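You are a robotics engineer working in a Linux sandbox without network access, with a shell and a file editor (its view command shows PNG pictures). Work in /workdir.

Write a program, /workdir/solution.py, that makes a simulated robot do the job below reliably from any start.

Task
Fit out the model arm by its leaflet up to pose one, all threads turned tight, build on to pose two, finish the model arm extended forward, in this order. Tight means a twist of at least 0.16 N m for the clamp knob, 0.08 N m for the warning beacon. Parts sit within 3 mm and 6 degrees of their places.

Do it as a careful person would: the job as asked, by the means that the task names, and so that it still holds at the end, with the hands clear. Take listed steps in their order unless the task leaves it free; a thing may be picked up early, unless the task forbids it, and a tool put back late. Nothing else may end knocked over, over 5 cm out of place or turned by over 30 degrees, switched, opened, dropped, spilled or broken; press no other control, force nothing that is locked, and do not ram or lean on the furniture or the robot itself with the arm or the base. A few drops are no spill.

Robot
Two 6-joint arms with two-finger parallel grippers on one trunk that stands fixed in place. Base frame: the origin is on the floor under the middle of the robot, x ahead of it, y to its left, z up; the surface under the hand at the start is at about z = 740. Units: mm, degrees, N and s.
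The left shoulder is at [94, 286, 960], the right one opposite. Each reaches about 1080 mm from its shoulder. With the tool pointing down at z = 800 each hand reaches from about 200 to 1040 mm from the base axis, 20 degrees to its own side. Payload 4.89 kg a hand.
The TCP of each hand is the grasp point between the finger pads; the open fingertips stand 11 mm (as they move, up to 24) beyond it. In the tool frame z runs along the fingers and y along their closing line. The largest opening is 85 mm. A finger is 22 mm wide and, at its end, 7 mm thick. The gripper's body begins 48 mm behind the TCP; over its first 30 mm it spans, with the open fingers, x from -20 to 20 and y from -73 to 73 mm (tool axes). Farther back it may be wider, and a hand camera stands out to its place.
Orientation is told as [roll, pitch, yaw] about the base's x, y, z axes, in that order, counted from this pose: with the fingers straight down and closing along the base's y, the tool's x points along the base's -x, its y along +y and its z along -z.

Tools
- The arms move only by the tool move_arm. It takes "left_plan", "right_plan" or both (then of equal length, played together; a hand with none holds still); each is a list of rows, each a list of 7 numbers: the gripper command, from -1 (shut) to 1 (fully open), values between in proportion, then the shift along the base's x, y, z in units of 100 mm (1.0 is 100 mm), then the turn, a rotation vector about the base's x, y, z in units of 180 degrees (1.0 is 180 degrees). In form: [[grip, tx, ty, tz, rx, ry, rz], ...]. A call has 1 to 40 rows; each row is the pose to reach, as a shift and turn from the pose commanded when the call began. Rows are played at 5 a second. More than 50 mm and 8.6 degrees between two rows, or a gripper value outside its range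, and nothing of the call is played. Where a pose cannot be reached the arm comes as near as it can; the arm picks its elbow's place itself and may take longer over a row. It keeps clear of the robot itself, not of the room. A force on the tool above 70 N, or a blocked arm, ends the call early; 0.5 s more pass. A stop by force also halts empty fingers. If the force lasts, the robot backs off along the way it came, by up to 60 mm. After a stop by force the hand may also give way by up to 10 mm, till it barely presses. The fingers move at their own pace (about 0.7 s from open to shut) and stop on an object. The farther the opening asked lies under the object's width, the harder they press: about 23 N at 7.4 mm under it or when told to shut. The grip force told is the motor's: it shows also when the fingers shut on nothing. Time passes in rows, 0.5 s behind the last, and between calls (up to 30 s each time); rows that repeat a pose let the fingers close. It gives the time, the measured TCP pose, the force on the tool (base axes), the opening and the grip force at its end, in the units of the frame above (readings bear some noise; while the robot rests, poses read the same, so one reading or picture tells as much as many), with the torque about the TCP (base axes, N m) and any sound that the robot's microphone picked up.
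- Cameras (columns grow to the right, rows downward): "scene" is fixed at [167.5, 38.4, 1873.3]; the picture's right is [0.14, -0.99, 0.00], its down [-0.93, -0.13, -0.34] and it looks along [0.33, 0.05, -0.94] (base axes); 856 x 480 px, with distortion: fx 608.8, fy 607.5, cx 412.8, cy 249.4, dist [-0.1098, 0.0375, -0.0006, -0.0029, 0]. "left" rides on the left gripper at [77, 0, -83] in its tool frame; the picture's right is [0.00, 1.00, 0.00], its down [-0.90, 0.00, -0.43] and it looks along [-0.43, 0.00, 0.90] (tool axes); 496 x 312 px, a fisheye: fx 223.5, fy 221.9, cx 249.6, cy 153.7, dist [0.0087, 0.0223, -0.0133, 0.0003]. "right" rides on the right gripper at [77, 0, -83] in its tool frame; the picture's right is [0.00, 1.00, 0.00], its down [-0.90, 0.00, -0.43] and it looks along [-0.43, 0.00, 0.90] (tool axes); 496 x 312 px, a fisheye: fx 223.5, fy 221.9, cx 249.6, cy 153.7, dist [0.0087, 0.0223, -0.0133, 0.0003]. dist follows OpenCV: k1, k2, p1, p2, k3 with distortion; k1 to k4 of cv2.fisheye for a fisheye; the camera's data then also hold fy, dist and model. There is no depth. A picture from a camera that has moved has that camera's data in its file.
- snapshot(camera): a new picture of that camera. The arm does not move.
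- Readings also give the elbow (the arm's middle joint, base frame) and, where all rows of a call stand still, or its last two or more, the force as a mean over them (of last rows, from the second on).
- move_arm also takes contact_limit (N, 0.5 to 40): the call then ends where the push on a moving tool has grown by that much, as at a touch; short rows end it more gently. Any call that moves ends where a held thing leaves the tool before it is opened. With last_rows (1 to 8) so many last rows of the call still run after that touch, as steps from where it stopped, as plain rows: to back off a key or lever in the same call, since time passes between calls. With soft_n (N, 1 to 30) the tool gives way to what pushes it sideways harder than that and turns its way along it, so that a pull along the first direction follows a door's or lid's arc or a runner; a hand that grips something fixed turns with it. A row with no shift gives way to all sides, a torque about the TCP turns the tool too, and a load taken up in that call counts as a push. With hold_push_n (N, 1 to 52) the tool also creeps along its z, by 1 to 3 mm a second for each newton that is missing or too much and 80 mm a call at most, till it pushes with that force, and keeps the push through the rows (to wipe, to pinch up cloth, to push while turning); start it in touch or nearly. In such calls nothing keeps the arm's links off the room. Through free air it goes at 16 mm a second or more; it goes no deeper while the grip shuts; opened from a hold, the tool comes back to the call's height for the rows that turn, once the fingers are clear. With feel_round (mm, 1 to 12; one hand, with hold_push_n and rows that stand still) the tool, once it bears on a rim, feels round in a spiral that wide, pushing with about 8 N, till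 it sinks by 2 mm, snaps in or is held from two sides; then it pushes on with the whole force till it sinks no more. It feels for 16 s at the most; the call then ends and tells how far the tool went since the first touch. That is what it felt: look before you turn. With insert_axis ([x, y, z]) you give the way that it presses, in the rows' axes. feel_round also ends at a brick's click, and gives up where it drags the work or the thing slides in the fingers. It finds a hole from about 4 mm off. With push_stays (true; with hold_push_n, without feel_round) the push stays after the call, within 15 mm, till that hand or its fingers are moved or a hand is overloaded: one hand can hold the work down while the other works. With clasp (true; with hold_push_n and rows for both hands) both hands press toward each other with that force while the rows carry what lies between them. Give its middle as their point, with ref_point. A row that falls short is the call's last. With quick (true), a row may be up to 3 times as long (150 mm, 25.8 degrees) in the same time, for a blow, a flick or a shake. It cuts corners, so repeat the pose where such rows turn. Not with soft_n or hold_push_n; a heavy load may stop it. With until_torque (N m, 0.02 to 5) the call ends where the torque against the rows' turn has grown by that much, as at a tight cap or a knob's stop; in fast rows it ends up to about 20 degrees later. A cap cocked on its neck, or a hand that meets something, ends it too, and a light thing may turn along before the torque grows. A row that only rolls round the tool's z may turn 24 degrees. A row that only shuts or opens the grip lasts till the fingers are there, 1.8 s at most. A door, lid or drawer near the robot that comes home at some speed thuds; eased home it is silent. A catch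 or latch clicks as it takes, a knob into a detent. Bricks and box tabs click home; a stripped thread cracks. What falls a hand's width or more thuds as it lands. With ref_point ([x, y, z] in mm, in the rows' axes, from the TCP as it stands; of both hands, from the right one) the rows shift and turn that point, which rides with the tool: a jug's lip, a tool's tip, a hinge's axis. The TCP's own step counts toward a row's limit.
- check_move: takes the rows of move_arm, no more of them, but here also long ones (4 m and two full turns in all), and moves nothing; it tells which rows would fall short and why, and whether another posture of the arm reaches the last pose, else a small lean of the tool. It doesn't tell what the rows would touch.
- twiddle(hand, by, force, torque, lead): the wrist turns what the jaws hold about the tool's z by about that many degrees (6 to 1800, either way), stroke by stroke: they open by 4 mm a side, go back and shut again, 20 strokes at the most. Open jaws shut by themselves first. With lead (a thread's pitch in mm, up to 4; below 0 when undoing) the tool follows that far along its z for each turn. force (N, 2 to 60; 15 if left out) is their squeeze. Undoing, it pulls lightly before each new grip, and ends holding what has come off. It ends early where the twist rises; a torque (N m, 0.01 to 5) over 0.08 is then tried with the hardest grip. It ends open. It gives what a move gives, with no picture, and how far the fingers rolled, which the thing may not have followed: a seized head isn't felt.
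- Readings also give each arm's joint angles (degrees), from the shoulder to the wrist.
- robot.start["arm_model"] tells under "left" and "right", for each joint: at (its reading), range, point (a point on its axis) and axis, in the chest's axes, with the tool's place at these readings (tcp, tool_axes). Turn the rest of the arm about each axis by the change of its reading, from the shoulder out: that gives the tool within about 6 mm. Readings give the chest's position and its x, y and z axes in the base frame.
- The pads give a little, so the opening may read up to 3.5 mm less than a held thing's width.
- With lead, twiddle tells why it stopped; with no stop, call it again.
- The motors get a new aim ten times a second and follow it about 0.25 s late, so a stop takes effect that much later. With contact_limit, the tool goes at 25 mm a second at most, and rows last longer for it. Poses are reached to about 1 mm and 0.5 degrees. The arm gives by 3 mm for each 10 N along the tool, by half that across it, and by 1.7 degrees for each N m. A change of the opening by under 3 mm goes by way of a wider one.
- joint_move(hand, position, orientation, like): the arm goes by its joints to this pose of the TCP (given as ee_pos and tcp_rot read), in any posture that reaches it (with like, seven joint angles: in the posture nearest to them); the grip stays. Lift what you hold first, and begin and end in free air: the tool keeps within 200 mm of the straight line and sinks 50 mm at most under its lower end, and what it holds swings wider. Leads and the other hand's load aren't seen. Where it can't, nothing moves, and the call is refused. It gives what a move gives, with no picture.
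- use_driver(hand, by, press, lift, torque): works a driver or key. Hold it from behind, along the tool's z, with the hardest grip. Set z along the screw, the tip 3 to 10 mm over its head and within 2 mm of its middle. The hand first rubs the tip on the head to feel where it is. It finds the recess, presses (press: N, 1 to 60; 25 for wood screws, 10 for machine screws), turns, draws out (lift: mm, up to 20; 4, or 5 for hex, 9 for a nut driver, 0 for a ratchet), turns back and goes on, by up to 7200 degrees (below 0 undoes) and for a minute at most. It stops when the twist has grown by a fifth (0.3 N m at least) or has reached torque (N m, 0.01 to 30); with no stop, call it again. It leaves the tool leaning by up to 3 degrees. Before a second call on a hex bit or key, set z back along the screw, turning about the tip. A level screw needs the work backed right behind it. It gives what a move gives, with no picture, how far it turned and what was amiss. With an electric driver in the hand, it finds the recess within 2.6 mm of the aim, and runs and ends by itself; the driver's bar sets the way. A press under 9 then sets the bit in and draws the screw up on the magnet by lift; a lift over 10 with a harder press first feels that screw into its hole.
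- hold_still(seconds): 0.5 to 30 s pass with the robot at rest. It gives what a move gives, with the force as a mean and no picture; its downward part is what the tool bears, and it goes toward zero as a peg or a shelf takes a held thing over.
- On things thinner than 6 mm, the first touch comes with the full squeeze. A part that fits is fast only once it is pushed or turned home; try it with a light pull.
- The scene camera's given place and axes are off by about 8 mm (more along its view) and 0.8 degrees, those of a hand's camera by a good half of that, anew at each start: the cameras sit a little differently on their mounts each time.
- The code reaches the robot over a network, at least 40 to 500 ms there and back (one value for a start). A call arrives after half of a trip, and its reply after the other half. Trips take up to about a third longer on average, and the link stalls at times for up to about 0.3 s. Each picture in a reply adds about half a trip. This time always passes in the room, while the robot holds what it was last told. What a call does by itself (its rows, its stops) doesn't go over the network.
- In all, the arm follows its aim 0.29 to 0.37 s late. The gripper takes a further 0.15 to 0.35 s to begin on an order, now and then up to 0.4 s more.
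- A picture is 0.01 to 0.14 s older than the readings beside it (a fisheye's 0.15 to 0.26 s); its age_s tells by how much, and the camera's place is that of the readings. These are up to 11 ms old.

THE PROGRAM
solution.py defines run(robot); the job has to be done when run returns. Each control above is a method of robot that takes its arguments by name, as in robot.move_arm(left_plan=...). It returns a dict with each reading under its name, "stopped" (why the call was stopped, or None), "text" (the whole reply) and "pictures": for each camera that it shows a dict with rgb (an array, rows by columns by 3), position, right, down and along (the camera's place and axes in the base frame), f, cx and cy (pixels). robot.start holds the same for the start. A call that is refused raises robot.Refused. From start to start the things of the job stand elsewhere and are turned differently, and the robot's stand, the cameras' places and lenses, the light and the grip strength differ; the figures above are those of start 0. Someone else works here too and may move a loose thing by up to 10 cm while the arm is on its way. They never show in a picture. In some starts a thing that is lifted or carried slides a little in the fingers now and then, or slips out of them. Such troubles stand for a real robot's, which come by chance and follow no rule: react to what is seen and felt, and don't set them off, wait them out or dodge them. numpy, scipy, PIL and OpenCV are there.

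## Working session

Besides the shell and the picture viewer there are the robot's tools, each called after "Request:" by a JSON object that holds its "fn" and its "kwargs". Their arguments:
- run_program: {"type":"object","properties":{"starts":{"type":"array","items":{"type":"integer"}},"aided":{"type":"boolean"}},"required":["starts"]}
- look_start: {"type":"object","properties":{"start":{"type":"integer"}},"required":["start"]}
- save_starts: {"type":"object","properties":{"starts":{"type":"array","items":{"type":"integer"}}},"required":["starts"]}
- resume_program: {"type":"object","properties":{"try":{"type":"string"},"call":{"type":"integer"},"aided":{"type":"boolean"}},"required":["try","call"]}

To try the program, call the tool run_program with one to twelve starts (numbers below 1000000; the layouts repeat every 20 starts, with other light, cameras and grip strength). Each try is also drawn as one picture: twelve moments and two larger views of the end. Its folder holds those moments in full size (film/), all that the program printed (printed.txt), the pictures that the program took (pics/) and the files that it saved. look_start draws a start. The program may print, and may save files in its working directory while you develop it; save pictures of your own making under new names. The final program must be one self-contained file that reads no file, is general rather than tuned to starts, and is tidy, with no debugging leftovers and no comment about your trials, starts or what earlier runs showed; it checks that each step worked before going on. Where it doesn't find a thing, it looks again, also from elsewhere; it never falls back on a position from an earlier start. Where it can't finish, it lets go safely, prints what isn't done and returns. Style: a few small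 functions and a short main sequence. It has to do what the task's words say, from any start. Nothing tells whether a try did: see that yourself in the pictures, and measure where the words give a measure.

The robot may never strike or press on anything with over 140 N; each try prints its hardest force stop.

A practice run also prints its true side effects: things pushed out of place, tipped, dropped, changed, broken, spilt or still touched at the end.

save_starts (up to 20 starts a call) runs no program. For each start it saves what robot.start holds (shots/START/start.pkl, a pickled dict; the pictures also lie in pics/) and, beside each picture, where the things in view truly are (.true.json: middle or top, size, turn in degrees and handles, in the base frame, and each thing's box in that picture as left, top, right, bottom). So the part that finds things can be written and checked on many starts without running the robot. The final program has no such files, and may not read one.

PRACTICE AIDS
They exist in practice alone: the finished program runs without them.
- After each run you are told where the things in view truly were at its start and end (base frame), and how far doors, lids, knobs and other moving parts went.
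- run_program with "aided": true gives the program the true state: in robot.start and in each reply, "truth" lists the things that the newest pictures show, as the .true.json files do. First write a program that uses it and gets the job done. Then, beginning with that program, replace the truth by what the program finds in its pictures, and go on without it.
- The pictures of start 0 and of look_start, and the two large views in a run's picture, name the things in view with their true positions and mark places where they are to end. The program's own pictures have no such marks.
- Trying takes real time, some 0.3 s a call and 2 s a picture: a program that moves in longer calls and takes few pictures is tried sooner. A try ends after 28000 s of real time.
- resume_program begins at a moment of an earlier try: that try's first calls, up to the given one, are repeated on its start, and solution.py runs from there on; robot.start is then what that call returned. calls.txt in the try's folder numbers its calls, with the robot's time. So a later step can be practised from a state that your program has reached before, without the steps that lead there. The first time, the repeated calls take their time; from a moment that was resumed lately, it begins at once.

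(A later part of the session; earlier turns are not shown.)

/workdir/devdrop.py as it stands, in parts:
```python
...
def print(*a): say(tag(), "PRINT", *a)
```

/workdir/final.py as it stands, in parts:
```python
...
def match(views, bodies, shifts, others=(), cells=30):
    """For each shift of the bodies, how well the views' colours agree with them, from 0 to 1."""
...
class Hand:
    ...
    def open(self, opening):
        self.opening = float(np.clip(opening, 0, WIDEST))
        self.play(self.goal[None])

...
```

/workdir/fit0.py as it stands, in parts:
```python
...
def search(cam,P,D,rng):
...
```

Request:
{"fn": "run_program", "kwargs": {"starts": [1,3,5,7,9,10,14,15,16,17,18,19], "aided": true}}

```text
start 1: the program ran to its end; ended at 4318 s after 1983 calls; force stops 0; side effects: none; picture: runs/019_start1/film.png
truly, at the start (base frame, mm): clamp knob middle [564.0, 433.0, 750.0], turned -67.0 degrees; clamp knob middle [823.0, 289.0, 750.0], turned -83.0 degrees; warning beacon middle [672.0, 350.0, 760.0], turned -97.0 degrees; stop button middle [527.0, 137.0, 752.0], turned -163.0 degrees; red motor middle [773.0, -71.0, 758.0], turned -177.0 degrees; yellow motor middle [630.0, 123.0, 757.0], turned -91.0 degrees; white encoder middle [774.0, -236.0, 747.0], turned 132.0 degrees; green motor middle [619.0, 182.0, 754.0], turned -104.0 degrees; orange encoder middle [674.0, 46.0, 747.0], turned 55.0 degrees; blue motor middle [605.0, -39.0, 750.0], turned -90.0 degrees; force sensor middle [706.0, -163.0, 752.0], turned 161.0 degrees; model hand middle [630.0, -152.0, 763.0], turned -115.0 degrees; model arm wrist middle [788.0, 69.0, 1022.0], turned to -0.0 degrees (shut -100.0, open 100.0); model arm elbow middle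 [783.0, 72.0, 957.0], turned to 0.0 degrees (shut -30.0, open 135.0); pose card middle [940.0, -157.0, 873.0], turned -92.0 degrees; model arm shoulder middle [766.0, 82.0, 871.0], turned to 0.0 degrees (shut -30.0, open 90.0)
truly, at the end (base frame, mm): clamp knob middle [724.0, -8.0, 758.0], turned -10.0 degrees; clamp knob middle [724.0, 218.0, 758.0], turned -76.0 degrees; warning beacon middle [795.0, 208.0, 781.0], turned -123.0 degrees; stop button middle [813.0, 8.0, 772.0], turned -103.0 degrees; red motor middle [770.0, 146.0, 786.0], turned 90.0 degrees; yellow motor middle [678.0, 51.0, 772.0], turned -86.0 degrees; white encoder middle [780.0, -241.0, 747.0], turned 124.0 degrees; green motor middle [739.0, -1.0, 868.0], turned 90.0 degrees; orange encoder middle [678.0, 48.0, 747.0], turned 59.0 degrees; blue motor middle [764.0, -67.0, 814.0], turned -90.0 degrees; force sensor middle [785.0, -108.0, 807.0], turned 89.0 degrees; model hand middle [573.0, 80.0, 753.0], turned -90.0 degrees; yellow circuit card middle [625.0, -567.0, 787.0], turned -90.0 degrees; blue circuit card middle [625.0, -603.0, 787.0], turned -90.0 degrees; white circuit card middle [625.0, -637.0, 787.0], turned -90.0 degrees; green circuit card middle [625.0, -675.0, 787.0], turned -90.0 degrees
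truly, parts that move: model arm wrist turns from -100 (shut) to 100 (open) degrees: -0 at the start, -33.9 to 0.2 on the way, -30.7 at the end; model arm elbow turns from -30 (shut) to 135 (open) degrees: 0 at the start, 0 to 65.1 on the way, 65.1 at the end; model arm shoulder turns from -30 (shut) to 90 (open) degrees: 0 at the start, 0 to 64.8 on the way, 64.8 at the end; model arm turret turns from -30 (shut) to 30 (open) degrees: -0 at the start, -0 to 30 on the way, 30 at the end
skipped ['yellow motor', 'white encoder', 'orange encoder', 'model hand']

start 3: the program ran to its end; ended at 3173 s after 1741 calls; force stops 0; side effects: none; picture: runs/019_start3/film.png
truly, at the start (base frame, mm): clamp knob middle [571.0, 288.0, 750.0], turned 74.0 degrees; clamp knob middle [506.0, 383.0, 750.0], turned 138.0 degrees; warning beacon middle [538.0, 221.0, 760.0], turned 69.0 degrees; stop button middle [634.0, -350.0, 752.0], turned 85.0 degrees; red motor middle [703.0, -58.0, 758.0], turned -145.0 degrees; yellow motor middle [549.0, 144.0, 757.0], turned -78.0 degrees; white encoder middle [704.0, -115.0, 747.0], turned 88.0 degrees; green motor middle [520.0, 47.0, 754.0], turned -86.0 degrees; orange encoder middle [718.0, -174.0, 747.0], turned -78.0 degrees; blue motor middle [516.0, -61.0, 750.0], turned -58.0 degrees; force sensor middle [503.0, -155.0, 752.0], turned 33.0 degrees; model hand middle [610.0, -112.0, 763.0], turned 83.0 degrees; model arm wrist middle [688.0, 70.0, 1022.0], turned to -0.0 degrees (shut -100.0, open 100.0); model arm elbow middle [683.0, 73.0, 957.0], turned to 0.0 degrees (shut -30.0, open 135.0); model arm shoulder middle [666.0, 83.0, 871.0], turned to 0.0 degrees (shut -30.0, open 90.0);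 model arm turret middle [659.0, 87.0, 808.0], turned to -0.0 degrees (shut -30.0, open 30.0)
truly, at the end (base frame, mm): clamp knob middle [624.0, 218.0, 758.0], turned 79.0 degrees; clamp knob middle [392.0, -290.0, 754.0], turned -5.0 degrees; warning beacon middle [695.0, 208.0, 781.0], turned 25.0 degrees; stop button middle [410.0, 120.0, 752.0], turned 21.0 degrees; red motor middle [670.0, 146.0, 786.0], turned 90.0 degrees; yellow motor middle [620.0, 80.0, 830.0], turned -90.0 degrees; white encoder middle [524.0, 179.0, 756.0], turned -90.0 degrees; green motor middle [638.0, 1.0, 873.0], turned -90.0 degrees; orange encoder middle [613.0, 1.0, 873.0], turned -90.0 degrees; blue motor middle [663.0, -72.0, 831.0], turned -90.0 degrees; force sensor middle [684.0, -115.0, 834.0], turned -93.0 degrees; model hand middle [684.0, -142.0, 836.0], turned 180.0 degrees; yellow circuit card middle [525.0, -566.0, 787.0], turned -90.0 degrees; blue circuit card middle [525.0, -602.0, 787.0], turned -90.0 degrees; white circuit card middle [525.0, -637.0, 787.0], turned -90.0 degrees; green circuit card middle [525.0, -674.0, 787.0], turned -90.0 degrees
truly, parts that move: model arm wrist turns from -100 (shut) to 100 (open) degrees: -0 at the start, -34.6 to 8.6 on the way, -34.6 at the end; model arm elbow turns from -30 (shut) to 135 (open) degrees: 0 at the start, -1.2 to 58.5 on the way, 58.5 at the end; model arm shoulder turns from -30 (shut) to 90 (open) degrees: 0 at the start, 0 to 61.4 on the way, 61.4 at the end; model arm turret turns from -30 (shut) to 30 (open) degrees: -0 at the start, -0 to 30 on the way, 29.8 at the end
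skipped ['front clamp knob', 'stop button', 'white encoder']

start 5: the program ran to its end; ended at 2873 s after 1497 calls; force stops 0; side effects: none; picture: runs/019_start5/film.png
truly, at the start (base frame, mm): clamp knob middle [517.0, 247.0, 750.0], turned -94.0 degrees; clamp knob middle [406.0, 125.0, 750.0], turned -124.0 degrees; warning beacon middle [664.0, 339.0, 760.0], turned -177.0 degrees; stop button middle [550.0, -147.0, 752.0], turned -12.0 degrees; red motor middle [418.0, 402.0, 758.0], turned -20.0 degrees; yellow motor middle [491.0, 178.0, 757.0], turned -127.0 degrees; white encoder middle [655.0, -251.0, 747.0], turned -112.0 degrees; green motor middle [490.0, 25.0, 754.0], turned -60.0 degrees; orange encoder middle [364.0, -145.0, 747.0], turned 180.0 degrees; blue motor middle [539.0, 111.0, 750.0], turned -113.0 degrees; force sensor middle [514.0, -339.0, 752.0], turned -144.0 degrees; model hand middle [666.0, -168.0, 763.0], turned -80.0 degrees; model arm wrist middle [688.0, 70.0, 1022.0], turned to -0.0 degrees (shut -100.0, open 100.0); model arm elbow middle [683.0, 73.0, 957.0], turned to 0.0 degrees (shut -30.0, open 135.0); model arm shoulder middle [666.0, 83.0, 871.0], turned to 0.0 degrees (shut -30.0, open 90.0); pose card middle [839.0, -172.0, 873.0], turned -98.0 degrees
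truly, at the end (base frame, mm): clamp knob middle [624.0, 218.0, 758.0], turned -88.0 degrees; clamp knob middle [389.0, 102.0, 750.0], turned 75.0 degrees; warning beacon middle [695.0, 208.0, 781.0], turned 52.0 degrees; stop button middle [713.0, 8.0, 772.0], turned -12.0 degrees; red motor middle [670.0, 146.0, 786.0], turned 0.0 degrees; yellow motor middle [620.0, 80.0, 830.0], turned 87.0 degrees; white encoder middle [594.0, 80.0, 830.0], turned -90.0 degrees; green motor middle [639.0, 1.0, 872.0], turned -90.0 degrees; orange encoder middle [613.0, 1.0, 872.0], turned -90.0 degrees; blue motor middle [664.0, -73.0, 829.0], turned -90.0 degrees; force sensor middle [523.0, 40.0, 758.0], turned -90.0 degrees; model hand middle [456.0, 181.0, 763.0], turned -88.0 degrees; yellow circuit card middle [525.0, -566.0, 787.0], turned -90.0 degrees; blue circuit card middle [525.0, -602.0, 787.0], turned -90.0 degrees; white circuit card middle [525.0, -637.0, 787.0], turned -90.0 degrees; green circuit card middle [525.0, -674.0, 787.0], turned -90.0 degrees
truly, parts that move: model arm wrist turns from -100 (shut) to 100 (open) degrees: -0 at the start, -32 to 0.3 on the way, -32 at the end; model arm elbow turns from -30 (shut) to 135 (open) degrees: 0 at the start, 0 to 57.7 on the way, 57.7 at the end; model arm shoulder turns from -30 (shut) to 90 (open) degrees: 0 at the start, -0.1 to 62.3 on the way, 62.3 at the end; model arm turret turns from -30 (shut) to 30 (open) degrees: -0 at the start, -0.1 to 30 on the way, 30 at the end
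skipped ['front clamp knob', 'force sensor', 'model hand']

start 7: the program ran to its end; ended at 3362 s after 1655 calls; force stops 0; side effects: none; picture: runs/019_start7/film.png
truly, at the start (base frame, mm): clamp knob middle [876.0, 120.0, 750.0], turned 67.0 degrees; clamp knob middle [782.0, 136.0, 750.0], turned 125.0 degrees; warning beacon middle [695.0, 155.0, 760.0], turned 115.0 degrees; stop button middle [676.0, -388.0, 752.0], turned -171.0 degrees; red motor middle [682.0, 84.0, 758.0], turned -144.0 degrees; yellow motor middle [671.0, -19.0, 757.0], turned -101.0 degrees; white encoder middle [724.0, -208.0, 747.0], turned 94.0 degrees; green motor middle [663.0, -110.0, 754.0], turned -112.0 degrees; orange encoder middle [796.0, -257.0, 747.0], turned -114.0 degrees; blue motor middle [648.0, -171.0, 750.0], turned -81.0 degrees; force sensor middle [551.0, -211.0, 752.0], turned 156.0 degrees; model hand middle [818.0, -370.0, 763.0], turned 62.0 degrees; model arm wrist middle [838.0, -81.0, 1022.0], turned to -0.0 degrees (shut -100.0, open 100.0); model arm elbow middle [833.0, -78.0, 957.0], turned to 0.0 degrees (shut -30.0, open 135.0); model arm shoulder middle [816.0, -68.0, 871.0], turned to 0.0 degrees (shut -30.0, open 90.0); pose card middle [994.0, -394.0, 873.0], turned -90.0 degrees
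truly, at the end (base frame, mm): clamp knob middle [774.0, -158.0, 758.0], turned -141.0 degrees; clamp knob middle [774.0, 68.0, 758.0], turned 129.0 degrees; warning beacon middle [845.0, 58.0, 781.0], turned 104.0 degrees; stop button middle [863.0, -142.0, 772.0], turned -111.0 degrees; red motor middle [192.0, -47.0, 63.0], turned -83.0 degrees; yellow motor middle [770.0, -69.0, 830.0], turned -91.0 degrees; white encoder middle [552.0, -420.0, 756.0], turned -89.0 degrees; green motor middle [662.0, -153.0, 754.0], turned 158.0 degrees; orange encoder middle [681.0, 30.0, 747.0], turned -112.0 degrees; blue motor middle [649.0, -181.0, 750.0], turned -100.0 degrees; force sensor middle [830.0, -265.0, 842.0], turned -96.0 degrees; model hand middle [829.0, -292.0, 845.0], turned 179.0 degrees
truly, parts that move: model arm wrist turns from -100 (shut) to 100 (open) degrees: -0 at the start, -33.1 to 0.1 on the way, -32.7 at the end; model arm elbow turns from -30 (shut) to 135 (open) degrees: 0 at the start, 0 to 58.3 on the way, 58.3 at the end; model arm shoulder turns from -30 (shut) to 90 (open) degrees: 0 at the start, 0 to 58.7 on the way, 58.7 at the end; model arm turret turns from -30 (shut) to 30 (open) degrees: -0 at the start, -0 to 30 on the way, 28.5 at the end
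skipped ['red motor', 'white encoder', 'green motor', 'orange encoder', 'blue motor']

start 9: the program ran to its end; ended at 2547 s after 1212 calls; force stops 0; side effects: none; picture: runs/019_start9/film.png
truly, at the start (base frame, mm): clamp knob middle [444.0, 148.0, 750.0], turned -76.0 degrees; clamp knob middle [420.0, 317.0, 750.0], turned -47.0 degrees; warning beacon middle [397.0, 240.0, 760.0], turned 163.0 degrees; stop button middle [479.0, -91.0, 752.0], turned 58.0 degrees; red motor middle [441.0, 35.0, 758.0], turned -26.0 degrees; yellow motor middle [514.0, 135.0, 757.0], turned -87.0 degrees; white encoder middle [654.0, -57.0, 747.0], turned -91.0 degrees; green motor middle [541.0, 73.0, 754.0], turned -117.0 degrees; orange encoder middle [583.0, -175.0, 747.0], turned 76.0 degrees; blue motor middle [446.0, 100.0, 750.0], turned -107.0 degrees; force sensor middle [528.0, -252.0, 752.0], turned 21.0 degrees; model hand middle [428.0, -250.0, 763.0], turned 39.0 degrees; model arm wrist middle [688.0, 69.0, 1022.0], turned to -0.0 degrees (shut -100.0, open 100.0); model arm elbow middle [683.0, 72.0, 957.0], turned to 0.0 degrees (shut -30.0, open 135.0); model arm shoulder middle [666.0, 82.0, 871.0], turned to 0.0 degrees (shut -30.0, open 90.0); model arm turret middle [659.0, 86.0, 808.0], turned to -0.0 degrees (shut -30.0, open 30.0)
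truly, at the end (base frame, mm): clamp knob middle [624.0, 218.0, 758.0], turned -121.0 degrees; clamp knob middle [624.0, -8.0, 758.0], turned 91.0 degrees; warning beacon middle [695.0, 208.0, 781.0], turned 132.0 degrees; stop button middle [713.0, 8.0, 772.0], turned 59.0 degrees; red motor middle [670.0, 146.0, 786.0], turned -180.0 degrees; yellow motor middle [620.0, 80.0, 830.0], turned 92.0 degrees; white encoder middle [524.0, 199.0, 756.0], turned 90.0 degrees; green motor middle [638.0, 2.0, 875.0], turned -90.0 degrees; orange encoder middle [612.0, 2.0, 875.0], turned 90.0 degrees; blue motor middle [662.0, -72.0, 833.0], turned -90.0 degrees; force sensor middle [683.0, -114.0, 836.0], turned 93.0 degrees; model hand middle [683.0, -141.0, 838.0], turned 180.0 degrees; yellow circuit card middle [525.0, -567.0, 787.0], turned -90.0 degrees; blue circuit card middle [525.0, -603.0, 787.0], turned -90.0 degrees; white circuit card middle [525.0, -637.0, 787.0], turned -90.0 degrees; green circuit card middle [525.0, -675.0, 787.0], turned -90.0 degrees
truly, parts that move: model arm wrist turns from -100 (shut) to 100 (open) degrees: -0 at the start, -33.7 to 0.3 on the way, -33.7 at the end; model arm elbow turns from -30 (shut) to 135 (open) degrees: 0 at the start, 0 to 59.3 on the way, 59.3 at the end; model arm shoulder turns from -30 (shut) to 90 (open) degrees: 0 at the start, 0 to 60.1 on the way, 60.1 at the end; model arm turret turns from -30 (shut) to 30 (open) degrees: -0 at the start, -0 to 29.6 on the way, 29.6 at the end
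skipped ['white encoder']

start 10: the program ran to its end; ended at 2932 s after 1696 calls; force stops 0; side effects: none; picture: runs/019_start10/film.png
truly, at the start (base frame, mm): clamp knob middle [442.0, 221.0, 750.0], turned 126.0 degrees; clamp knob middle [543.0, 411.0, 750.0], turned 67.0 degrees; warning beacon middle [673.0, 413.0, 760.0], turned -140.0 degrees; stop button middle [614.0, -232.0, 752.0], turned -7.0 degrees; red motor middle [468.0, 372.0, 758.0], turned 19.0 degrees; yellow motor middle [524.0, 208.0, 757.0], turned -107.0 degrees; white encoder middle [530.0, -207.0, 747.0], turned -128.0 degrees; green motor middle [532.0, 64.0, 754.0], turned -77.0 degrees; orange encoder middle [678.0, -277.0, 747.0], turned 174.0 degrees; blue motor middle [441.0, 60.0, 750.0], turned -114.0 degrees; force sensor middle [380.0, -86.0, 752.0], turned -11.0 degrees; model hand middle [577.0, -116.0, 763.0], turned 106.0 degrees; model arm wrist middle [688.0, 69.0, 1022.0], turned to -0.0 degrees (shut -100.0, open 100.0); model arm elbow middle [683.0, 72.0, 957.0], turned to 0.0 degrees (shut -30.0, open 135.0); model arm shoulder middle [666.0, 82.0, 871.0], turned to 0.0 degrees (shut -30.0, open 90.0); model arm turret middle [659.0, 86.0, 808.0], turned to -0.0 degrees (shut -30.0, open 30.0)
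truly, at the end (base frame, mm): clamp knob middle [624.0, 218.0, 758.0], turned 127.0 degrees; clamp knob middle [624.0, -8.0, 758.0], turned -165.0 degrees; warning beacon middle [695.0, 208.0, 781.0], turned -101.0 degrees; stop button middle [713.0, 8.0, 772.0], turned -6.0 degrees; red motor middle [670.0, 146.0, 786.0], turned -90.0 degrees; yellow motor middle [620.0, 80.0, 830.0], turned -90.0 degrees; white encoder middle [594.0, 80.0, 830.0], turned -90.0 degrees; green motor middle [639.0, -2.0, 867.0], turned -90.0 degrees; orange encoder middle [497.0, 178.0, 753.0], turned 91.0 degrees; blue motor middle [664.0, -67.0, 813.0], turned 90.0 degrees; force sensor middle [685.0, -108.0, 803.0], turned -90.0 degrees; model hand middle [429.0, 59.0, 763.0], turned 180.0 degrees; yellow circuit card middle [525.0, -567.0, 787.0], turned -90.0 degrees; blue circuit card middle [525.0, -603.0, 787.0], turned -90.0 degrees; white circuit card middle [525.0, -637.0, 787.0], turned -90.0 degrees; green circuit card middle [525.0, -675.0, 787.0], turned -90.0 degrees
truly, parts that move: model arm wrist turns from -100 (shut) to 100 (open) degrees: -0 at the start, -31.5 to 1.3 on the way, -25.3 at the end; model arm elbow turns from -30 (shut) to 135 (open) degrees: 0 at the start, 0 to 64 on the way, 64 at the end; model arm shoulder turns from -30 (shut) to 90 (open) degrees: 0 at the start, -0.2 to 66.3 on the way, 65.5 at the end; model arm turret turns from -30 (shut) to 30 (open) degrees: -0 at the start, -0 to 30 on the way, 30 at the end
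skipped ['orange encoder', 'model hand']

start 14: the program ran to its end; ended at 1463 s after 735 calls; force stops 0; side effects: none; picture: runs/019_start14/film.png
truly, at the start (base frame, mm): clamp knob middle [640.0, 114.0, 750.0], turned -85.0 degrees; clamp knob middle [654.0, 259.0, 750.0], turned 55.0 degrees; warning beacon middle [798.0, 305.0, 760.0], turned -7.0 degrees; stop button middle [796.0, -157.0, 752.0], turned 156.0 degrees; red motor middle [663.0, -124.0, 758.0], turned 110.0 degrees; yellow motor middle [582.0, 58.0, 757.0], turned -92.0 degrees; white encoder middle [651.0, 200.0, 747.0], turned -174.0 degrees; green motor middle [658.0, 32.0, 754.0], turned -81.0 degrees; orange encoder middle [461.0, -247.0, 747.0], turned -2.0 degrees; blue motor middle [585.0, -23.0, 750.0], turned -71.0 degrees; force sensor middle [638.0, -270.0, 752.0], turned -147.0 degrees; model hand middle [732.0, -104.0, 763.0], turned -139.0 degrees; model arm wrist middle [788.0, 19.0, 1022.0], turned to -0.0 degrees (shut -100.0, open 100.0); model arm elbow middle [783.0, 22.0, 957.0], turned to 0.0 degrees (shut -30.0, open 135.0); model arm shoulder middle [766.0, 32.0, 871.0], turned to 0.0 degrees (shut -30.0, open 90.0); model arm turret middle [759.0, 36.0, 808.0], turned to -0.0 degrees (shut -30.0, open 30.0)
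truly, at the end (base frame, mm): clamp knob middle [724.0, 168.0, 758.0], turned -84.0 degrees; clamp knob middle [724.0, -58.0, 758.0], turned -140.0 degrees; warning beacon middle [795.0, 158.0, 781.0], turned -48.0 degrees; stop button middle [813.0, -42.0, 772.0], turned -143.0 degrees; red motor middle [770.0, 96.0, 786.0], turned 0.0 degrees; yellow motor middle [677.0, -2.0, 757.0], turned -90.0 degrees; white encoder middle [651.0, 200.0, 747.0], turned -174.0 degrees; green motor middle [658.0, 32.0, 754.0], turned -81.0 degrees; orange encoder middle [461.0, -247.0, 747.0], turned -2.0 degrees; blue motor middle [764.0, -122.0, 836.0], turned -90.0 degrees; force sensor middle [785.0, -164.0, 839.0], turned -81.0 degrees; model hand middle [785.0, -191.0, 842.0], turned 180.0 degrees; yellow circuit card middle [625.0, -617.0, 787.0], turned -90.0 degrees; blue circuit card middle [625.0, -653.0, 787.0], turned -90.0 degrees; white circuit card middle [625.0, -687.0, 787.0], turned -90.0 degrees; green circuit card middle [625.0, -725.0, 787.0], turned -90.0 degrees
truly, parts that move: model arm wrist turns from -100 (shut) to 100 (open) degrees: -0 at the start, -32.7 to 0.2 on the way, -32.7 at the end; model arm elbow turns from -30 (shut) to 135 (open) degrees: 0 at the start, 0 to 59.4 on the way, 59.1 at the end; model arm shoulder turns from -30 (shut) to 90 (open) degrees: 0 at the start, 0 to 59.1 on the way, 59.1 at the end; model arm turret turns from -30 (shut) to 30 (open) degrees: -0 at the start, -0 to 30 on the way, 30 at the end
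skipped ['yellow motor', 'white encoder', 'green motor', 'orange encoder']

start 15: the program ran to its end; ended at 2567 s after 1224 calls; force stops 0; side effects: model elbow encoder on the floor; picture: runs/019_start15/film.png
truly, at the start (base frame, mm): clamp knob middle [686.0, 252.0, 750.0], turned 116.0 degrees; clamp knob middle [554.0, 128.0, 750.0], turned 75.0 degrees; warning beacon middle [744.0, 319.0, 760.0], turned 111.0 degrees; stop button middle [622.0, -152.0, 752.0], turned -39.0 degrees; red motor middle [792.0, 247.0, 758.0], turned 89.0 degrees; yellow motor middle [656.0, 136.0, 757.0], turned -88.0 degrees; white encoder middle [711.0, -269.0, 747.0], turned -90.0 degrees; green motor middle [654.0, 17.0, 754.0], turned -123.0 degrees; orange encoder middle [550.0, -65.0, 747.0], turned 138.0 degrees; blue motor middle [633.0, -61.0, 750.0], turned -78.0 degrees; force sensor middle [656.0, -290.0, 752.0], turned -89.0 degrees; model hand middle [687.0, -170.0, 763.0], turned 92.0 degrees; model arm wrist middle [788.0, 20.0, 1022.0], turned to -0.0 degrees (shut -100.0, open 100.0); model arm elbow middle [783.0, 23.0, 957.0], turned to 0.0 degrees (shut -30.0, open 135.0); model arm shoulder middle [766.0, 33.0, 871.0], turned to 0.0 degrees (shut -30.0, open 90.0); model arm turret middle [759.0, 37.0, 808.0], turned to -0.0 degrees (shut -30.0, open 30.0)
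truly, at the end (base frame, mm): clamp knob middle [724.0, 168.0, 758.0], turned 120.0 degrees; clamp knob middle [724.0, -58.0, 758.0], turned 119.0 degrees; warning beacon middle [795.0, 158.0, 781.0], turned 8.0 degrees; stop button middle [813.0, -42.0, 772.0], turned 18.0 degrees; red motor middle [770.0, 96.0, 786.0], turned 0.0 degrees; yellow motor middle [720.0, 30.0, 830.0], turned -90.0 degrees; white encoder middle [694.0, 30.0, 830.0], turned -90.0 degrees; green motor middle [739.0, -49.0, 873.0], turned -90.0 degrees; blue motor middle [764.0, -120.0, 827.0], turned -90.0 degrees; force sensor middle [785.0, -163.0, 828.0], turned 0.0 degrees; model hand middle [785.0, -190.0, 828.0], turned 0.0 degrees; yellow circuit card middle [625.0, -616.0, 787.0], turned -90.0 degrees; blue circuit card middle [625.0, -652.0, 787.0], turned -90.0 degrees; white circuit card middle [625.0, -687.0, 787.0], turned -90.0 degrees; green circuit card middle [625.0, -724.0, 787.0], turned -90.0 degrees
truly, parts that move: model arm wrist turns from -100 (shut) to 100 (open) degrees: -0 at the start, -34 to 0.2 on the way, -34 at the end; model arm elbow turns from -30 (shut) to 135 (open) degrees: 0 at the start, 0 to 61.1 on the way, 61.1 at the end; model arm shoulder turns from -30 (shut) to 90 (open) degrees: 0 at the start, 0 to 61.6 on the way, 61.6 at the end; model arm turret turns from -30 (shut) to 30 (open) degrees: -0 at the start, -0.2 to 30 on the way, 30 at the end
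skipped ['orange encoder']

start 16: the program ran to its end; ended at 2092 s after 1152 calls; force stops 0; side effects: none; picture: runs/019_start16/film.png
truly, at the start (base frame, mm): clamp knob middle [574.0, 215.0, 750.0], turned -18.0 degrees; clamp knob middle [502.0, 445.0, 750.0], turned 129.0 degrees; warning beacon middle [640.0, 456.0, 760.0], turned -172.0 degrees; stop button middle [728.0, -187.0, 752.0], turned 102.0 degrees; red motor middle [439.0, 67.0, 758.0], turned 47.0 degrees; yellow motor middle [606.0, 305.0, 757.0], turned -127.0 degrees; white encoder middle [508.0, 47.0, 747.0], turned -119.0 degrees; green motor middle [583.0, 160.0, 754.0], turned -96.0 degrees; orange encoder middle [758.0, -130.0, 747.0], turned -38.0 degrees; blue motor middle [614.0, -7.0, 750.0], turned -126.0 degrees; force sensor middle [629.0, -80.0, 752.0], turned -68.0 degrees; model hand middle [751.0, -63.0, 763.0], turned -100.0 degrees; model arm wrist middle [738.0, 119.0, 1022.0], turned to -0.0 degrees (shut -100.0, open 100.0); model arm elbow middle [733.0, 122.0, 957.0], turned to 0.0 degrees (shut -30.0, open 135.0); model arm shoulder middle [716.0, 132.0, 871.0], turned to 0.0 degrees (shut -30.0, open 90.0); model arm turret middle [709.0, 136.0, 808.0], turned to -0.0 degrees (shut -30.0, open 30.0)
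truly, at the end (base frame, mm): clamp knob middle [674.0, 268.0, 758.0], turned -48.0 degrees; clamp knob middle [674.0, 42.0, 758.0], turned -34.0 degrees; warning beacon middle [745.0, 258.0, 781.0], turned 161.0 degrees; stop button middle [763.0, 58.0, 772.0], turned 161.0 degrees; red motor middle [720.0, 196.0, 786.0], turned -90.0 degrees; yellow motor middle [676.0, 155.0, 830.0], turned -120.0 degrees; white encoder middle [654.0, 167.0, 830.0], turned -120.0 degrees; green motor middle [654.0, 77.0, 873.0], turned -120.0 degrees; orange encoder middle [631.0, 89.0, 873.0], turned -119.0 degrees; blue motor middle [611.0, 63.0, 750.0], turned 21.0 degrees; force sensor middle [636.0, -48.0, 836.0], turned 55.0 degrees; model hand middle [623.0, -72.0, 838.0], turned -30.0 degrees; yellow circuit card middle [575.0, -517.0, 787.0], turned -90.0 degrees; blue circuit card middle [575.0, -553.0, 787.0], turned -90.0 degrees; white circuit card middle [575.0, -587.0, 787.0], turned -90.0 degrees; green circuit card middle [575.0, -625.0, 787.0], turned -90.0 degrees
truly, parts that move: model arm wrist turns from -100 (shut) to 100 (open) degrees: -0 at the start, -32.6 to -0 on the way, -32.6 at the end; model arm elbow turns from -30 (shut) to 135 (open) degrees: 0 at the start, -0.4 to 56.8 on the way, 56.6 at the end; model arm shoulder turns from -30 (shut) to 90 (open) degrees: 0 at the start, 0 to 61.6 on the way, 61.6 at the end; model arm turret turns from -30 (shut) to 30 (open) degrees: -0 at the start, -16.4 to 6.7 on the way, 0.5 at the end
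skipped [('waist', 0), 'blue motor']

start 17: the program ran to its end; ended at 2938 s after 1481 calls; force stops 0; side effects: none; picture: runs/019_start17/film.png
truly, at the start (base frame, mm): clamp knob middle [454.0, 131.0, 750.0], turned 104.0 degrees; clamp knob middle [424.0, 49.0, 750.0], turned 41.0 degrees; warning beacon middle [612.0, 361.0, 760.0], turned -11.0 degrees; stop button middle [622.0, -236.0, 752.0], turned 124.0 degrees; red motor middle [514.0, 316.0, 758.0], turned 49.0 degrees; yellow motor middle [540.0, 154.0, 757.0], turned -116.0 degrees; white encoder middle [482.0, -366.0, 747.0], turned 5.0 degrees; green motor middle [542.0, 42.0, 754.0], turned -110.0 degrees; orange encoder middle [641.0, -145.0, 747.0], turned -179.0 degrees; blue motor middle [576.0, -147.0, 750.0], turned -101.0 degrees; force sensor middle [539.0, -66.0, 752.0], turned 79.0 degrees; model hand middle [348.0, -143.0, 763.0], turned 133.0 degrees; model arm wrist middle [688.0, 19.0, 1022.0], turned to -0.0 degrees (shut -100.0, open 100.0); model arm elbow middle [683.0, 22.0, 957.0], turned to 0.0 degrees (shut -30.0, open 135.0); model arm shoulder middle [666.0, 32.0, 871.0], turned to 0.0 degrees (shut -30.0, open 90.0); model arm turret middle [659.0, 36.0, 808.0], turned to -0.0 degrees (shut -30.0, open 30.0)
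truly, at the end (base frame, mm): clamp knob middle [410.0, 38.0, 754.0], turned 0.0 degrees; clamp knob middle [624.0, 168.0, 758.0], turned 45.0 degrees; warning beacon middle [695.0, 158.0, 781.0], turned -54.0 degrees; stop button middle [410.0, 170.0, 752.0], turned -108.0 degrees; red motor middle [670.0, 96.0, 786.0], turned -90.0 degrees; yellow motor middle [620.0, 30.0, 830.0], turned -90.0 degrees; white encoder middle [520.0, 233.0, 756.0], turned 93.0 degrees; green motor middle [638.0, -49.0, 874.0], turned -90.0 degrees; orange encoder middle [613.0, -48.0, 874.0], turned 90.0 degrees; blue motor middle [663.0, -122.0, 831.0], turned -90.0 degrees; force sensor middle [685.0, -164.0, 832.0], turned 0.0 degrees; model hand middle [685.0, -191.0, 833.0], turned 180.0 degrees; yellow circuit card middle [525.0, -617.0, 787.0], turned -90.0 degrees; blue circuit card middle [525.0, -653.0, 787.0], turned -90.0 degrees; white circuit card middle [525.0, -687.0, 787.0], turned -90.0 degrees; green circuit card middle [525.0, -725.0, 787.0], turned -90.0 degrees
truly, parts that move: model arm wrist turns from -100 (shut) to 100 (open) degrees: -0 at the start, -32.6 to 0.3 on the way, -32.5 at the end; model arm elbow turns from -30 (shut) to 135 (open) degrees: 0 at the start, 0 to 59.8 on the way, 59.8 at the end; model arm shoulder turns from -30 (shut) to 90 (open) degrees: 0 at the start, -0.1 to 60.9 on the way, 60.9 at the end; model arm turret turns from -30 (shut) to 30 (open) degrees: -0 at the start, -0 to 30 on the way, 29.9 at the end
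skipped ['front clamp knob', 'stop button', 'white encoder']

start 18: the program ran to its end; ended at 2220 s after 1233 calls; force stops 0; side effects: none; picture: runs/019_start18/film.png
truly, at the start (base frame, mm): clamp knob middle [486.0, 203.0, 750.0], turned -99.0 degrees; clamp knob middle [623.0, 340.0, 750.0], turned 136.0 degrees; warning beacon middle [498.0, 307.0, 760.0], turned -58.0 degrees; stop button middle [619.0, -379.0, 752.0], turned 157.0 degrees; red motor middle [415.0, 227.0, 758.0], turned 130.0 degrees; yellow motor middle [532.0, 135.0, 757.0], turned -103.0 degrees; white encoder middle [458.0, -70.0, 747.0], turned -130.0 degrees; green motor middle [545.0, 64.0, 754.0], turned -103.0 degrees; orange encoder middle [529.0, -84.0, 747.0], turned 153.0 degrees; blue motor middle [498.0, -141.0, 750.0], turned -111.0 degrees; force sensor middle [542.0, -228.0, 752.0], turned -51.0 degrees; model hand middle [671.0, -189.0, 763.0], turned 0.0 degrees; model arm elbow middle [683.0, -27.0, 957.0], turned to 0.0 degrees (shut -30.0, open 135.0); model arm wrist middle [688.0, -30.0, 1022.0], turned to -0.0 degrees (shut -100.0, open 100.0); model arm shoulder middle [666.0, -17.0, 871.0], turned to 0.0 degrees (shut -30.0, open 90.0); model arm turret middle [659.0, -13.0, 808.0], turned to -0.0 degrees (shut -30.0, open 30.0)
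truly, at the end (base frame, mm): clamp knob middle [624.0, 118.0, 758.0], turned -93.0 degrees; clamp knob middle [624.0, -108.0, 758.0], turned -97.0 degrees; warning beacon middle [695.0, 108.0, 781.0], turned -122.0 degrees; stop button middle [713.0, -92.0, 772.0], turned -156.0 degrees; red motor middle [670.0, 46.0, 786.0], turned -90.0 degrees; yellow motor middle [620.0, -20.0, 830.0], turned -90.0 degrees; white encoder middle [423.0, -2.0, 756.0], turned 90.0 degrees; green motor middle [638.0, -99.0, 872.0], turned -90.0 degrees; orange encoder middle [613.0, -99.0, 872.0], turned -90.0 degrees; blue motor middle [663.0, -172.0, 829.0], turned -90.0 degrees; force sensor middle [609.0, -148.0, 758.0], turned 98.0 degrees; model hand middle [491.0, -17.0, 763.0], turned 63.0 degrees; yellow circuit card middle [525.0, -666.0, 787.0], turned -90.0 degrees; blue circuit card middle [525.0, -702.0, 787.0], turned -90.0 degrees; white circuit card middle [525.0, -737.0, 787.0], turned -90.0 degrees; red tape gun middle [544.0, 689.0, 769.0], turned 10.0 degrees
truly, parts that move: model arm elbow turns from -30 (shut) to 135 (open) degrees: 0 at the start, -1.4 to 58.6 on the way, 58.5 at the end; model arm wrist turns from -100 (shut) to 100 (open) degrees: -0 at the start, -33.7 to 0.3 on the way, -33.7 at the end; model arm shoulder turns from -30 (shut) to 90 (open) degrees: 0 at the start, -2.5 to 62.1 on the way, 62.1 at the end; model arm turret turns from -30 (shut) to 30 (open) degrees: -0 at the start, -0 to 30 on the way, 29.8 at the end
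skipped ['white encoder', 'force sensor', 'model hand']

start 19: the program ran to its end; ended at 2670 s after 1420 calls; force stops 0; side effects: none; picture: runs/019_start19/film.png
truly, at the start (base frame, mm): clamp knob middle [541.0, 238.0, 750.0], turned -138.0 degrees; clamp knob middle [643.0, 328.0, 750.0], turned -51.0 degrees; warning beacon middle [609.0, 237.0, 760.0], turned -49.0 degrees; stop button middle [547.0, -244.0, 752.0], turned 25.0 degrees; red motor middle [422.0, 365.0, 758.0], turned 17.0 degrees; yellow motor middle [481.0, 99.0, 757.0], turned -71.0 degrees; white encoder middle [518.0, 36.0, 747.0], turned 95.0 degrees; green motor middle [536.0, -23.0, 754.0], turned -93.0 degrees; orange encoder middle [648.0, -119.0, 747.0], turned -91.0 degrees; blue motor middle [559.0, -132.0, 750.0], turned -99.0 degrees; force sensor middle [410.0, -108.0, 752.0], turned -177.0 degrees; model hand middle [550.0, -341.0, 763.0], turned 136.0 degrees; model arm elbow middle [683.0, 22.0, 957.0], turned to 0.0 degrees (shut -30.0, open 135.0); model arm wrist middle [688.0, 19.0, 1022.0], turned to -0.0 degrees (shut -100.0, open 100.0); model arm shoulder middle [666.0, 32.0, 871.0], turned to 0.0 degrees (shut -30.0, open 90.0); model arm turret middle [659.0, 36.0, 808.0], turned to -0.0 degrees (shut -30.0, open 30.0)
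truly, at the end (base frame, mm): clamp knob middle [624.0, -58.0, 758.0], turned -18.0 degrees; clamp knob middle [624.0, 168.0, 758.0], turned -49.0 degrees; warning beacon middle [695.0, 158.0, 781.0], turned -60.0 degrees; stop button middle [713.0, -42.0, 772.0], turned 25.0 degrees; red motor middle [371.0, 10.0, 757.0], turned -180.0 degrees; yellow motor middle [620.0, 30.0, 830.0], turned -90.0 degrees; white encoder middle [421.0, -118.0, 756.0], turned -90.0 degrees; green motor middle [638.0, -49.0, 873.0], turned 90.0 degrees; orange encoder middle [613.0, -49.0, 873.0], turned -90.0 degrees; blue motor middle [552.0, -126.0, 753.0], turned -117.0 degrees; force sensor middle [685.0, -165.0, 834.0], turned 180.0 degrees; model hand middle [685.0, -192.0, 835.0], turned 180.0 degrees; yellow circuit card middle [525.0, -617.0, 787.0], turned -90.0 degrees; blue circuit card middle [525.0, -653.0, 787.0], turned -90.0 degrees; white circuit card middle [525.0, -687.0, 787.0], turned -90.0 degrees; green circuit card middle [525.0, -725.0, 787.0], turned -90.0 degrees
truly, parts that move: model arm elbow turns from -30 (shut) to 135 (open) degrees: 0 at the start, 0 to 58.1 on the way, 58.1 at the end; model arm wrist turns from -100 (shut) to 100 (open) degrees: -0 at the start, -32.1 to 0.2 on the way, -32.1 at the end; model arm shoulder turns from -30 (shut) to 90 (open) degrees: 0 at the start, 0 to 61.2 on the way, 61.2 at the end; model arm turret turns from -30 (shut) to 30 (open) degrees: -0 at the start, -0 to 30 on the way, 29.9 at the end
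skipped ['red motor', 'white encoder', 'blue motor']
```

```bash
cd /workdir; cat > ev.py <<'E'
import sys,re
run=sys.argv[1]
for s in sys.argv[2:]:
    print('== start',s); out=[]
    for l in open(f'runs/0{run}_start{s}/out.txt'):
        m=re.match(r'\s*(\d+)\s+(\d+) (\w+) (.*)',l)
        if not m: 
            out.append(l.strip()[:100]); continue
        n,t,k,r=m.groups()
        if k=='DROP': out.append(f'\n{n} DROP '+r.split(' at ')[0]+' z'+re.findall(r'\d+',r)[-1])
        elif k=='REST': out.append('R'+'/'.join(re.findall(r'own (\d+) true (\d+)',r)[0]))
        elif k=='SKIP': out.append('SKIP '+r+'\n')
        elif k=='PRINT':
            if 'rehearsed' in r: continue
            for a,b in (('nowhere','NOWHERE'),('not where','notwhere'),('between','notbetween'),('no grip','nogrip'),('not go on','nogo'),('click','noclick'),('not home','nothome'),('no clear','noway'),('left the tool','slip'),('slipped','slip'),('no place','noplace')):
                if a in r: out.append(f'{b}@{n}'); break
            else: out.append(n+' '+r[:90])
        elif k=='take': out.append('t:'+r.split()[1][:3])
        elif k=='measure_seated' and 'None' not in r: out.append('OK'+re.search(r' (-?[\d.]+)',r).group(1))
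    print(' '.join(out))
E
python3 ev.py 19 1 3 5 7 9 10 14 15 16 17 18 19
```

```text
== start 1
t:rea OK0.41 t:fro 
122 DROP front clamp knob z824 R90/0 notwhere@164 R0/0 t:fro OK0.44 t:red 
262 DROP red motor z984 R90/90 t:red R0/0 t:red OK0.04 t:sto OK1.04 t:war OK0.15 t:yel 
473 DROP yellow motor z873 R90/90 notbetween@522 R90/90 notbetween@563 R90/90 notwhere@597 R90/90 notwhere@631 R90/90 notwhere@665 R90/90 notbetween@706 R90/90 notbetween@747 SKIP yellow motor
 t:for t:gre 
793 DROP green motor z864 t:blu 
841 DROP blue motor z817 R90/90 notbetween@862 R90/90 notbetween@874 R90/90 t:blu R90/90 t:gre R90/90 t:gre OK0.11 R90/0 notwhere@1042 NOWHERE@1096 NOWHERE@1150 NOWHERE@1204 NOWHERE@1258 NOWHERE@1312 NOWHERE@1366 NOWHERE@1420 SKIP orange encoder
 R90/90 t:blu OK0.43 t:for OK-0.23 t:mod 
1535 DROP model hand z814 R90/90 t:mod nogo@1615 R90/90 t:mod nogo@1676 R90/90 t:mod nogo@1733 R90/90 t:mod nogo@1794 R90/90 t:mod nogo@1851 R90/90 t:mod nogo@1912 R90/90 t:mod nogo@1969 SKIP model hand

== start 3
t:rea OK0.41 t:fro 
122 DROP front clamp knob z829 R90/0 notwhere@164 R0/0 notwhere@224 R0/0 notwhere@284 NOWHERE@338 R0/0 notwhere@398 R90/0 notwhere@432 R90/0 notwhere@493 SKIP front clamp knob
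 notbetween@505 t:red OK0.46 t:sto 
583 DROP stop button z839 R180/180 t:sto R180/180 t:sto R180/180 t:sto R180/180 t:sto R180/180 t:sto R180/180 t:sto R180/180 t:sto SKIP stop button
 t:war 
778 DROP warning beacon z829 R0/0 t:war OK-0.26 t:yel OK0.23 t:whi 
926 DROP white encoder z823 R90/90 t:whi nogo@1006 R90/90 t:whi nogo@1072 R90/90 t:whi noclick@1124 R90/90 t:whi nogo@1184 R90/90 t:whi noclick@1235 R90/90 t:whi noclick@1283 R90/90 t:whi nogo@1347 SKIP white encoder
 t:ora t:mod t:gre OK0.8 t:ora OK0.41 t:blu 
1534 DROP blue motor z816 R90/90 t:blu OK0.14 t:for 
1632 DROP force sensor z833 R0/0 t:for OK-0.23 t:mod OK-0.16
== start 5
t:rea 
67 DROP rear clamp knob z821 R0/0 t:rea OK0.33 t:fro nogo@212 t:fro nogo@270 t:fro nogo@324 t:fro nogo@382 t:fro nogo@436 t:fro nogo@494 t:fro nogo@548 t:fro nogo@606 SKIP front clamp knob
 t:red 
633 DROP red motor z845 R0/0 t:red OK0.06 t:sto OK0.68 t:war slip@758 R0/0 t:war 
807 DROP warning beacon z841 R0/0 t:war OK-0.18 t:yel 
921 DROP yellow motor z828 R90/90 t:yel OK-0.08 t:whi OK0.71 t:mod 
1044 DROP model hand z833 t:gre OK0.49 t:ora 
1114 DROP orange encoder z810 R0/0 t:ora OK0.66 t:blu 
1214 DROP blue motor z825 R90/90 t:blu OK0.52 t:for 
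1312 DROP force sensor z830 R90/90 t:for R90/90 t:for R90/90 t:for R90/90 t:for R90/90 t:for R90/90 t:for R90/90 t:for SKIP force sensor

== start 7
t:rea OK0.24 t:fro 
122 DROP front clamp knob z814 R180/180 t:fro R90/90 t:fro R90/90 t:fro R90/90 t:fro R90/90 t:fro R90/90 t:fro slip@281 R0/0 t:fro OK-0.04 t:red 
386 DROP red motor z848 R180/90 notwhere@428 R90/90 t:red slip@471 R180/90 notwhere@510 R180/90 notwhere@543 R180/90 notwhere@603 R180/90 notwhere@664 R180/90 notwhere@725 SKIP red motor
 t:sto OK0.14 t:war nogo@810 t:war OK-0.0 t:yel OK-0.26 t:whi 
930 DROP white encoder z810 R90/90 t:whi noclick@1002 R90/90 notbetween@1030 R90/90 notbetween@1073 R90/90 notbetween@1116 R90/90 t:whi nogo@1190 R90/90 notbetween@1219 R90/90 t:whi nogo@1297 SKIP white encoder
 t:ora t:gre 
1356 DROP green motor z833 R90/90 nogrip@1398 R90/90 nogrip@1404 R90/90 nogrip@1410 R90/90 nogrip@1416 R90/90 nogrip@1422 R90/90 nogrip@1428 R90/90 nogrip@1434 SKIP green motor
 t:for 
1460 DROP force sensor z819 nogrip@1471 nogrip@1474 nogrip@1477 nogrip@1480 nogrip@1483 nogrip@1486 nogrip@1489 SKIP blue motor
 R0/0 t:for OK0.35 t:mod 
1581 DROP model hand z845 R90/90 t:mod OK-0.18
== start 9
t:rea OK0.42 t:fro 
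130 DROP front clamp knob z820 R0/0 t:fro OK0.33 t:red 
235 DROP red motor z847 R0/0 t:red OK-0.01 t:sto OK0.12 t:war 
357 DROP warning beacon z833 R0/0 t:war OK0.03 t:yel 
474 DROP yellow motor z889 t:gre R90/90 t:yel OK0.26 t:whi 
578 DROP white encoder z820 R180/180 t:whi R90/90 t:whi noclick@670 R90/90 t:whi nogo@730 R90/90 t:whi nogo@792 R90/90 t:whi nogo@858 R90/90 t:whi nogo@923 R90/90 t:whi nogo@981 SKIP white encoder
 t:gre OK0.42 t:ora OK0.63 t:blu OK0.29 t:for OK-0.24 t:mod OK-0.42
== start 10
t:rea OK0.4 t:fro OK0.44 t:red 
178 DROP red motor z851 t:yel R180/180 t:red R90/90 t:red OK0.58 t:sto OK0.54 t:war 
338 DROP warning beacon z838 R90/94 t:war R0/0 t:war OK0.2 t:yel OK-0.11 t:whi 
505 DROP white encoder z833 R0/0 t:whi OK0.48 t:gre 
605 DROP green motor z835 R90/90 t:gre OK0.36 t:ora 
691 DROP orange encoder z898 R180/180 t:ora R90/90 t:ora nogo@795 R90/90 t:ora noclick@844 R90/90 t:ora nogo@909 R90/90 t:ora nogo@971 R90/90 t:ora nogo@1035 R90/90 t:ora nogo@1097 SKIP orange encoder
 t:blu 
1137 DROP blue motor z817 R90/90 t:blu OK0.38 t:for OK-0.39 t:mod 
1286 DROP model hand z813 R90/90 t:mod nogo@1366 R90/90 t:mod nogo@1427 t:mod nogo@1487 R180/180 t:mod nogo@1562 R180/180 t:mod nogo@1620 R180/180 t:mod nogo@1682 SKIP model hand

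== start 14
t:rea OK0.79 t:fro OK0.09 t:red OK0.66 t:sto OK0.23 t:war 
253 DROP warning beacon z829 R0/0 t:war OK-0.06 t:yel 
370 DROP yellow motor z873 t:blu 
418 DROP blue motor z813 R90/90 nogrip@433 R90/90 nogrip@439 R90/90 nogrip@445 R90/90 nogrip@451 R90/90 nogrip@457 R90/90 nogrip@463 SKIP yellow motor
 t:mod 
475 DROP model hand z829 OK-4.17 nogrip@501 nogrip@504 nogrip@507 nogrip@510 nogrip@513 nogrip@516 nogrip@519 nogrip@522 SKIP green motor
 R90/90 t:blu OK0.14 t:for OK-0.06 t:mod nothome@669 R0/0 t:mod OK-0.09
== start 15
t:rea OK0.31 t:fro 
123 DROP front clamp knob z826 R90/90 t:fro R0/0 t:fro OK0.16 t:red OK-0.06 t:sto OK0.38 t:war 
325 DROP warning beacon z836 R90/94 t:war R0/0 t:war OK-0.27 t:yel 
459 DROP yellow motor z829 R90/90 t:yel OK0.43 t:whi OK0.63 t:mod 
578 DROP model hand z826 t:gre OK0.25 t:ora 
648 DROP orange encoder z861 R90/0 notwhere@689 NOWHERE@743 NOWHERE@797 NOWHERE@851 NOWHERE@905 NOWHERE@959 NOWHERE@1013 SKIP orange encoder
 t:blu OK0.44 t:for OK0.01 R0/0 t:mod nogo@1154 R0/0 t:mod OK-0.08
== start 16
t:rea 
92 DROP rear clamp knob z818 R0/0 t:rea OK0.38 t:fro 
197 DROP front clamp knob z826 R0/0 t:fro OK0.04 t:red 
313 DROP red motor z906 R90/0 notwhere@355 R0/0 t:red OK-0.01 t:sto OK0.45 t:war nogo@510 t:war OK-0.33 SKIP ('waist', 0)
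 t:yel OK0.2 t:whi OK0.51 t:ora 
798 DROP orange encoder z815 t:mod 
817 DROP model hand z827 t:gre 
851 DROP green motor z822 R90/90 t:gre OK0.32 R0/0 t:ora OK0.27 t:blu 
989 DROP blue motor z818 R90/90 nogrip@1030 R90/90 nogrip@1036 R90/90 nogrip@1042 R90/90 nogrip@1048 R90/90 nogrip@1054 R90/90 nogrip@1060 R90/90 nogrip@1066 SKIP blue motor
 t:for OK-0.43 R0/0 t:mod OK0.01
== start 17
t:rea 
66 DROP rear clamp knob z823 R0/0 t:rea OK0.32 notbetween@169 R90/90 notbetween@208 R90/90 t:fro R180/180 t:fro R90/90 t:fro R180/180 t:fro R90/90 t:fro R180/180 t:fro SKIP front clamp knob
 t:red 
412 DROP red motor z826 R0/0 t:red OK-0.32 t:sto 
499 DROP stop button z825 R180/180 t:sto R180/180 t:sto R180/180 t:sto R180/180 t:sto R180/180 t:sto R180/180 t:sto R180/180 t:sto SKIP stop button
 t:war OK-0.39 t:yel 
756 DROP yellow motor z829 R90/90 t:yel OK0.02 t:whi 
842 DROP white encoder z828 R180/180 t:whi R90/90 t:whi nogo@945 R90/90 t:whi nogo@1006 R90/90 t:whi nogo@1073 R90/90 t:whi noclick@1121 R90/90 t:whi noclick@1168 R90/90 t:whi nogo@1234 SKIP white encoder
 t:ora t:gre OK-0.0 t:ora OK0.04 t:blu OK-0.12 t:for OK-0.13 t:mod OK0.08
== start 18
t:rea OK0.64 t:fro OK0.36 t:red OK0.08 t:sto 
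215 DROP stop button z819 R0/0 t:sto OK0.16 t:war 
314 DROP warning beacon z837 R0/0 t:war OK-0.03 t:yel OK0.44 t:whi 
475 DROP white encoder z820 R180/180 t:whi R90/90 t:whi nogo@577 R90/90 t:whi nogo@638 R90/90 t:whi nogo@695 R90/90 t:whi nogo@756 R90/90 t:whi noclick@804 R90/90 t:whi noclick@851 SKIP white encoder
 t:mod 
876 DROP model hand z829 t:gre OK0.35 t:ora 
955 DROP orange encoder z807 R0/0 t:ora OK0.42 t:blu 
1056 DROP blue motor z823 R90/90 t:blu OK0.21 t:for 
1154 DROP force sensor z821 R90/90 nogrip@1196 R90/90 nogrip@1202 R90/90 nogrip@1208 R90/90 nogrip@1214 R90/90 nogrip@1220 R90/90 nogrip@1226 R90/90 nogrip@1232 SKIP force sensor

== start 19
t:rea OK0.12 t:fro OK0.02 t:red 
180 DROP red motor z825 R90/90 t:red R90/90 t:red R90/90 t:red R90/90 t:red R90/90 t:red R90/90 t:red R90/90 t:red SKIP red motor
 t:sto OK0.39 t:war OK-0.27 t:yel OK0.15 t:whi 
510 DROP white encoder z819 t:for R90/90 t:whi noclick@599 R90/90 t:whi noclick@646 R90/90 t:whi noclick@693 R90/90 t:whi noclick@740 R90/90 t:whi noclick@787 R90/90 t:whi noclick@834 SKIP white encoder
 t:ora t:gre 
893 DROP green motor z845 R90/90 t:gre OK0.34 t:ora OK0.55 t:blu 
1029 DROP blue motor z818 R90/90 notbetween@1080 R90/90 notbetween@1123 R90/90 notbetween@1166 R90/90 notbetween@1209 R90/90 notbetween@1252 R90/90 notbetween@1295 R90/90 notbetween@1338 SKIP blue motor
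 t:for OK-0.01 t:mod OK-0.4
```

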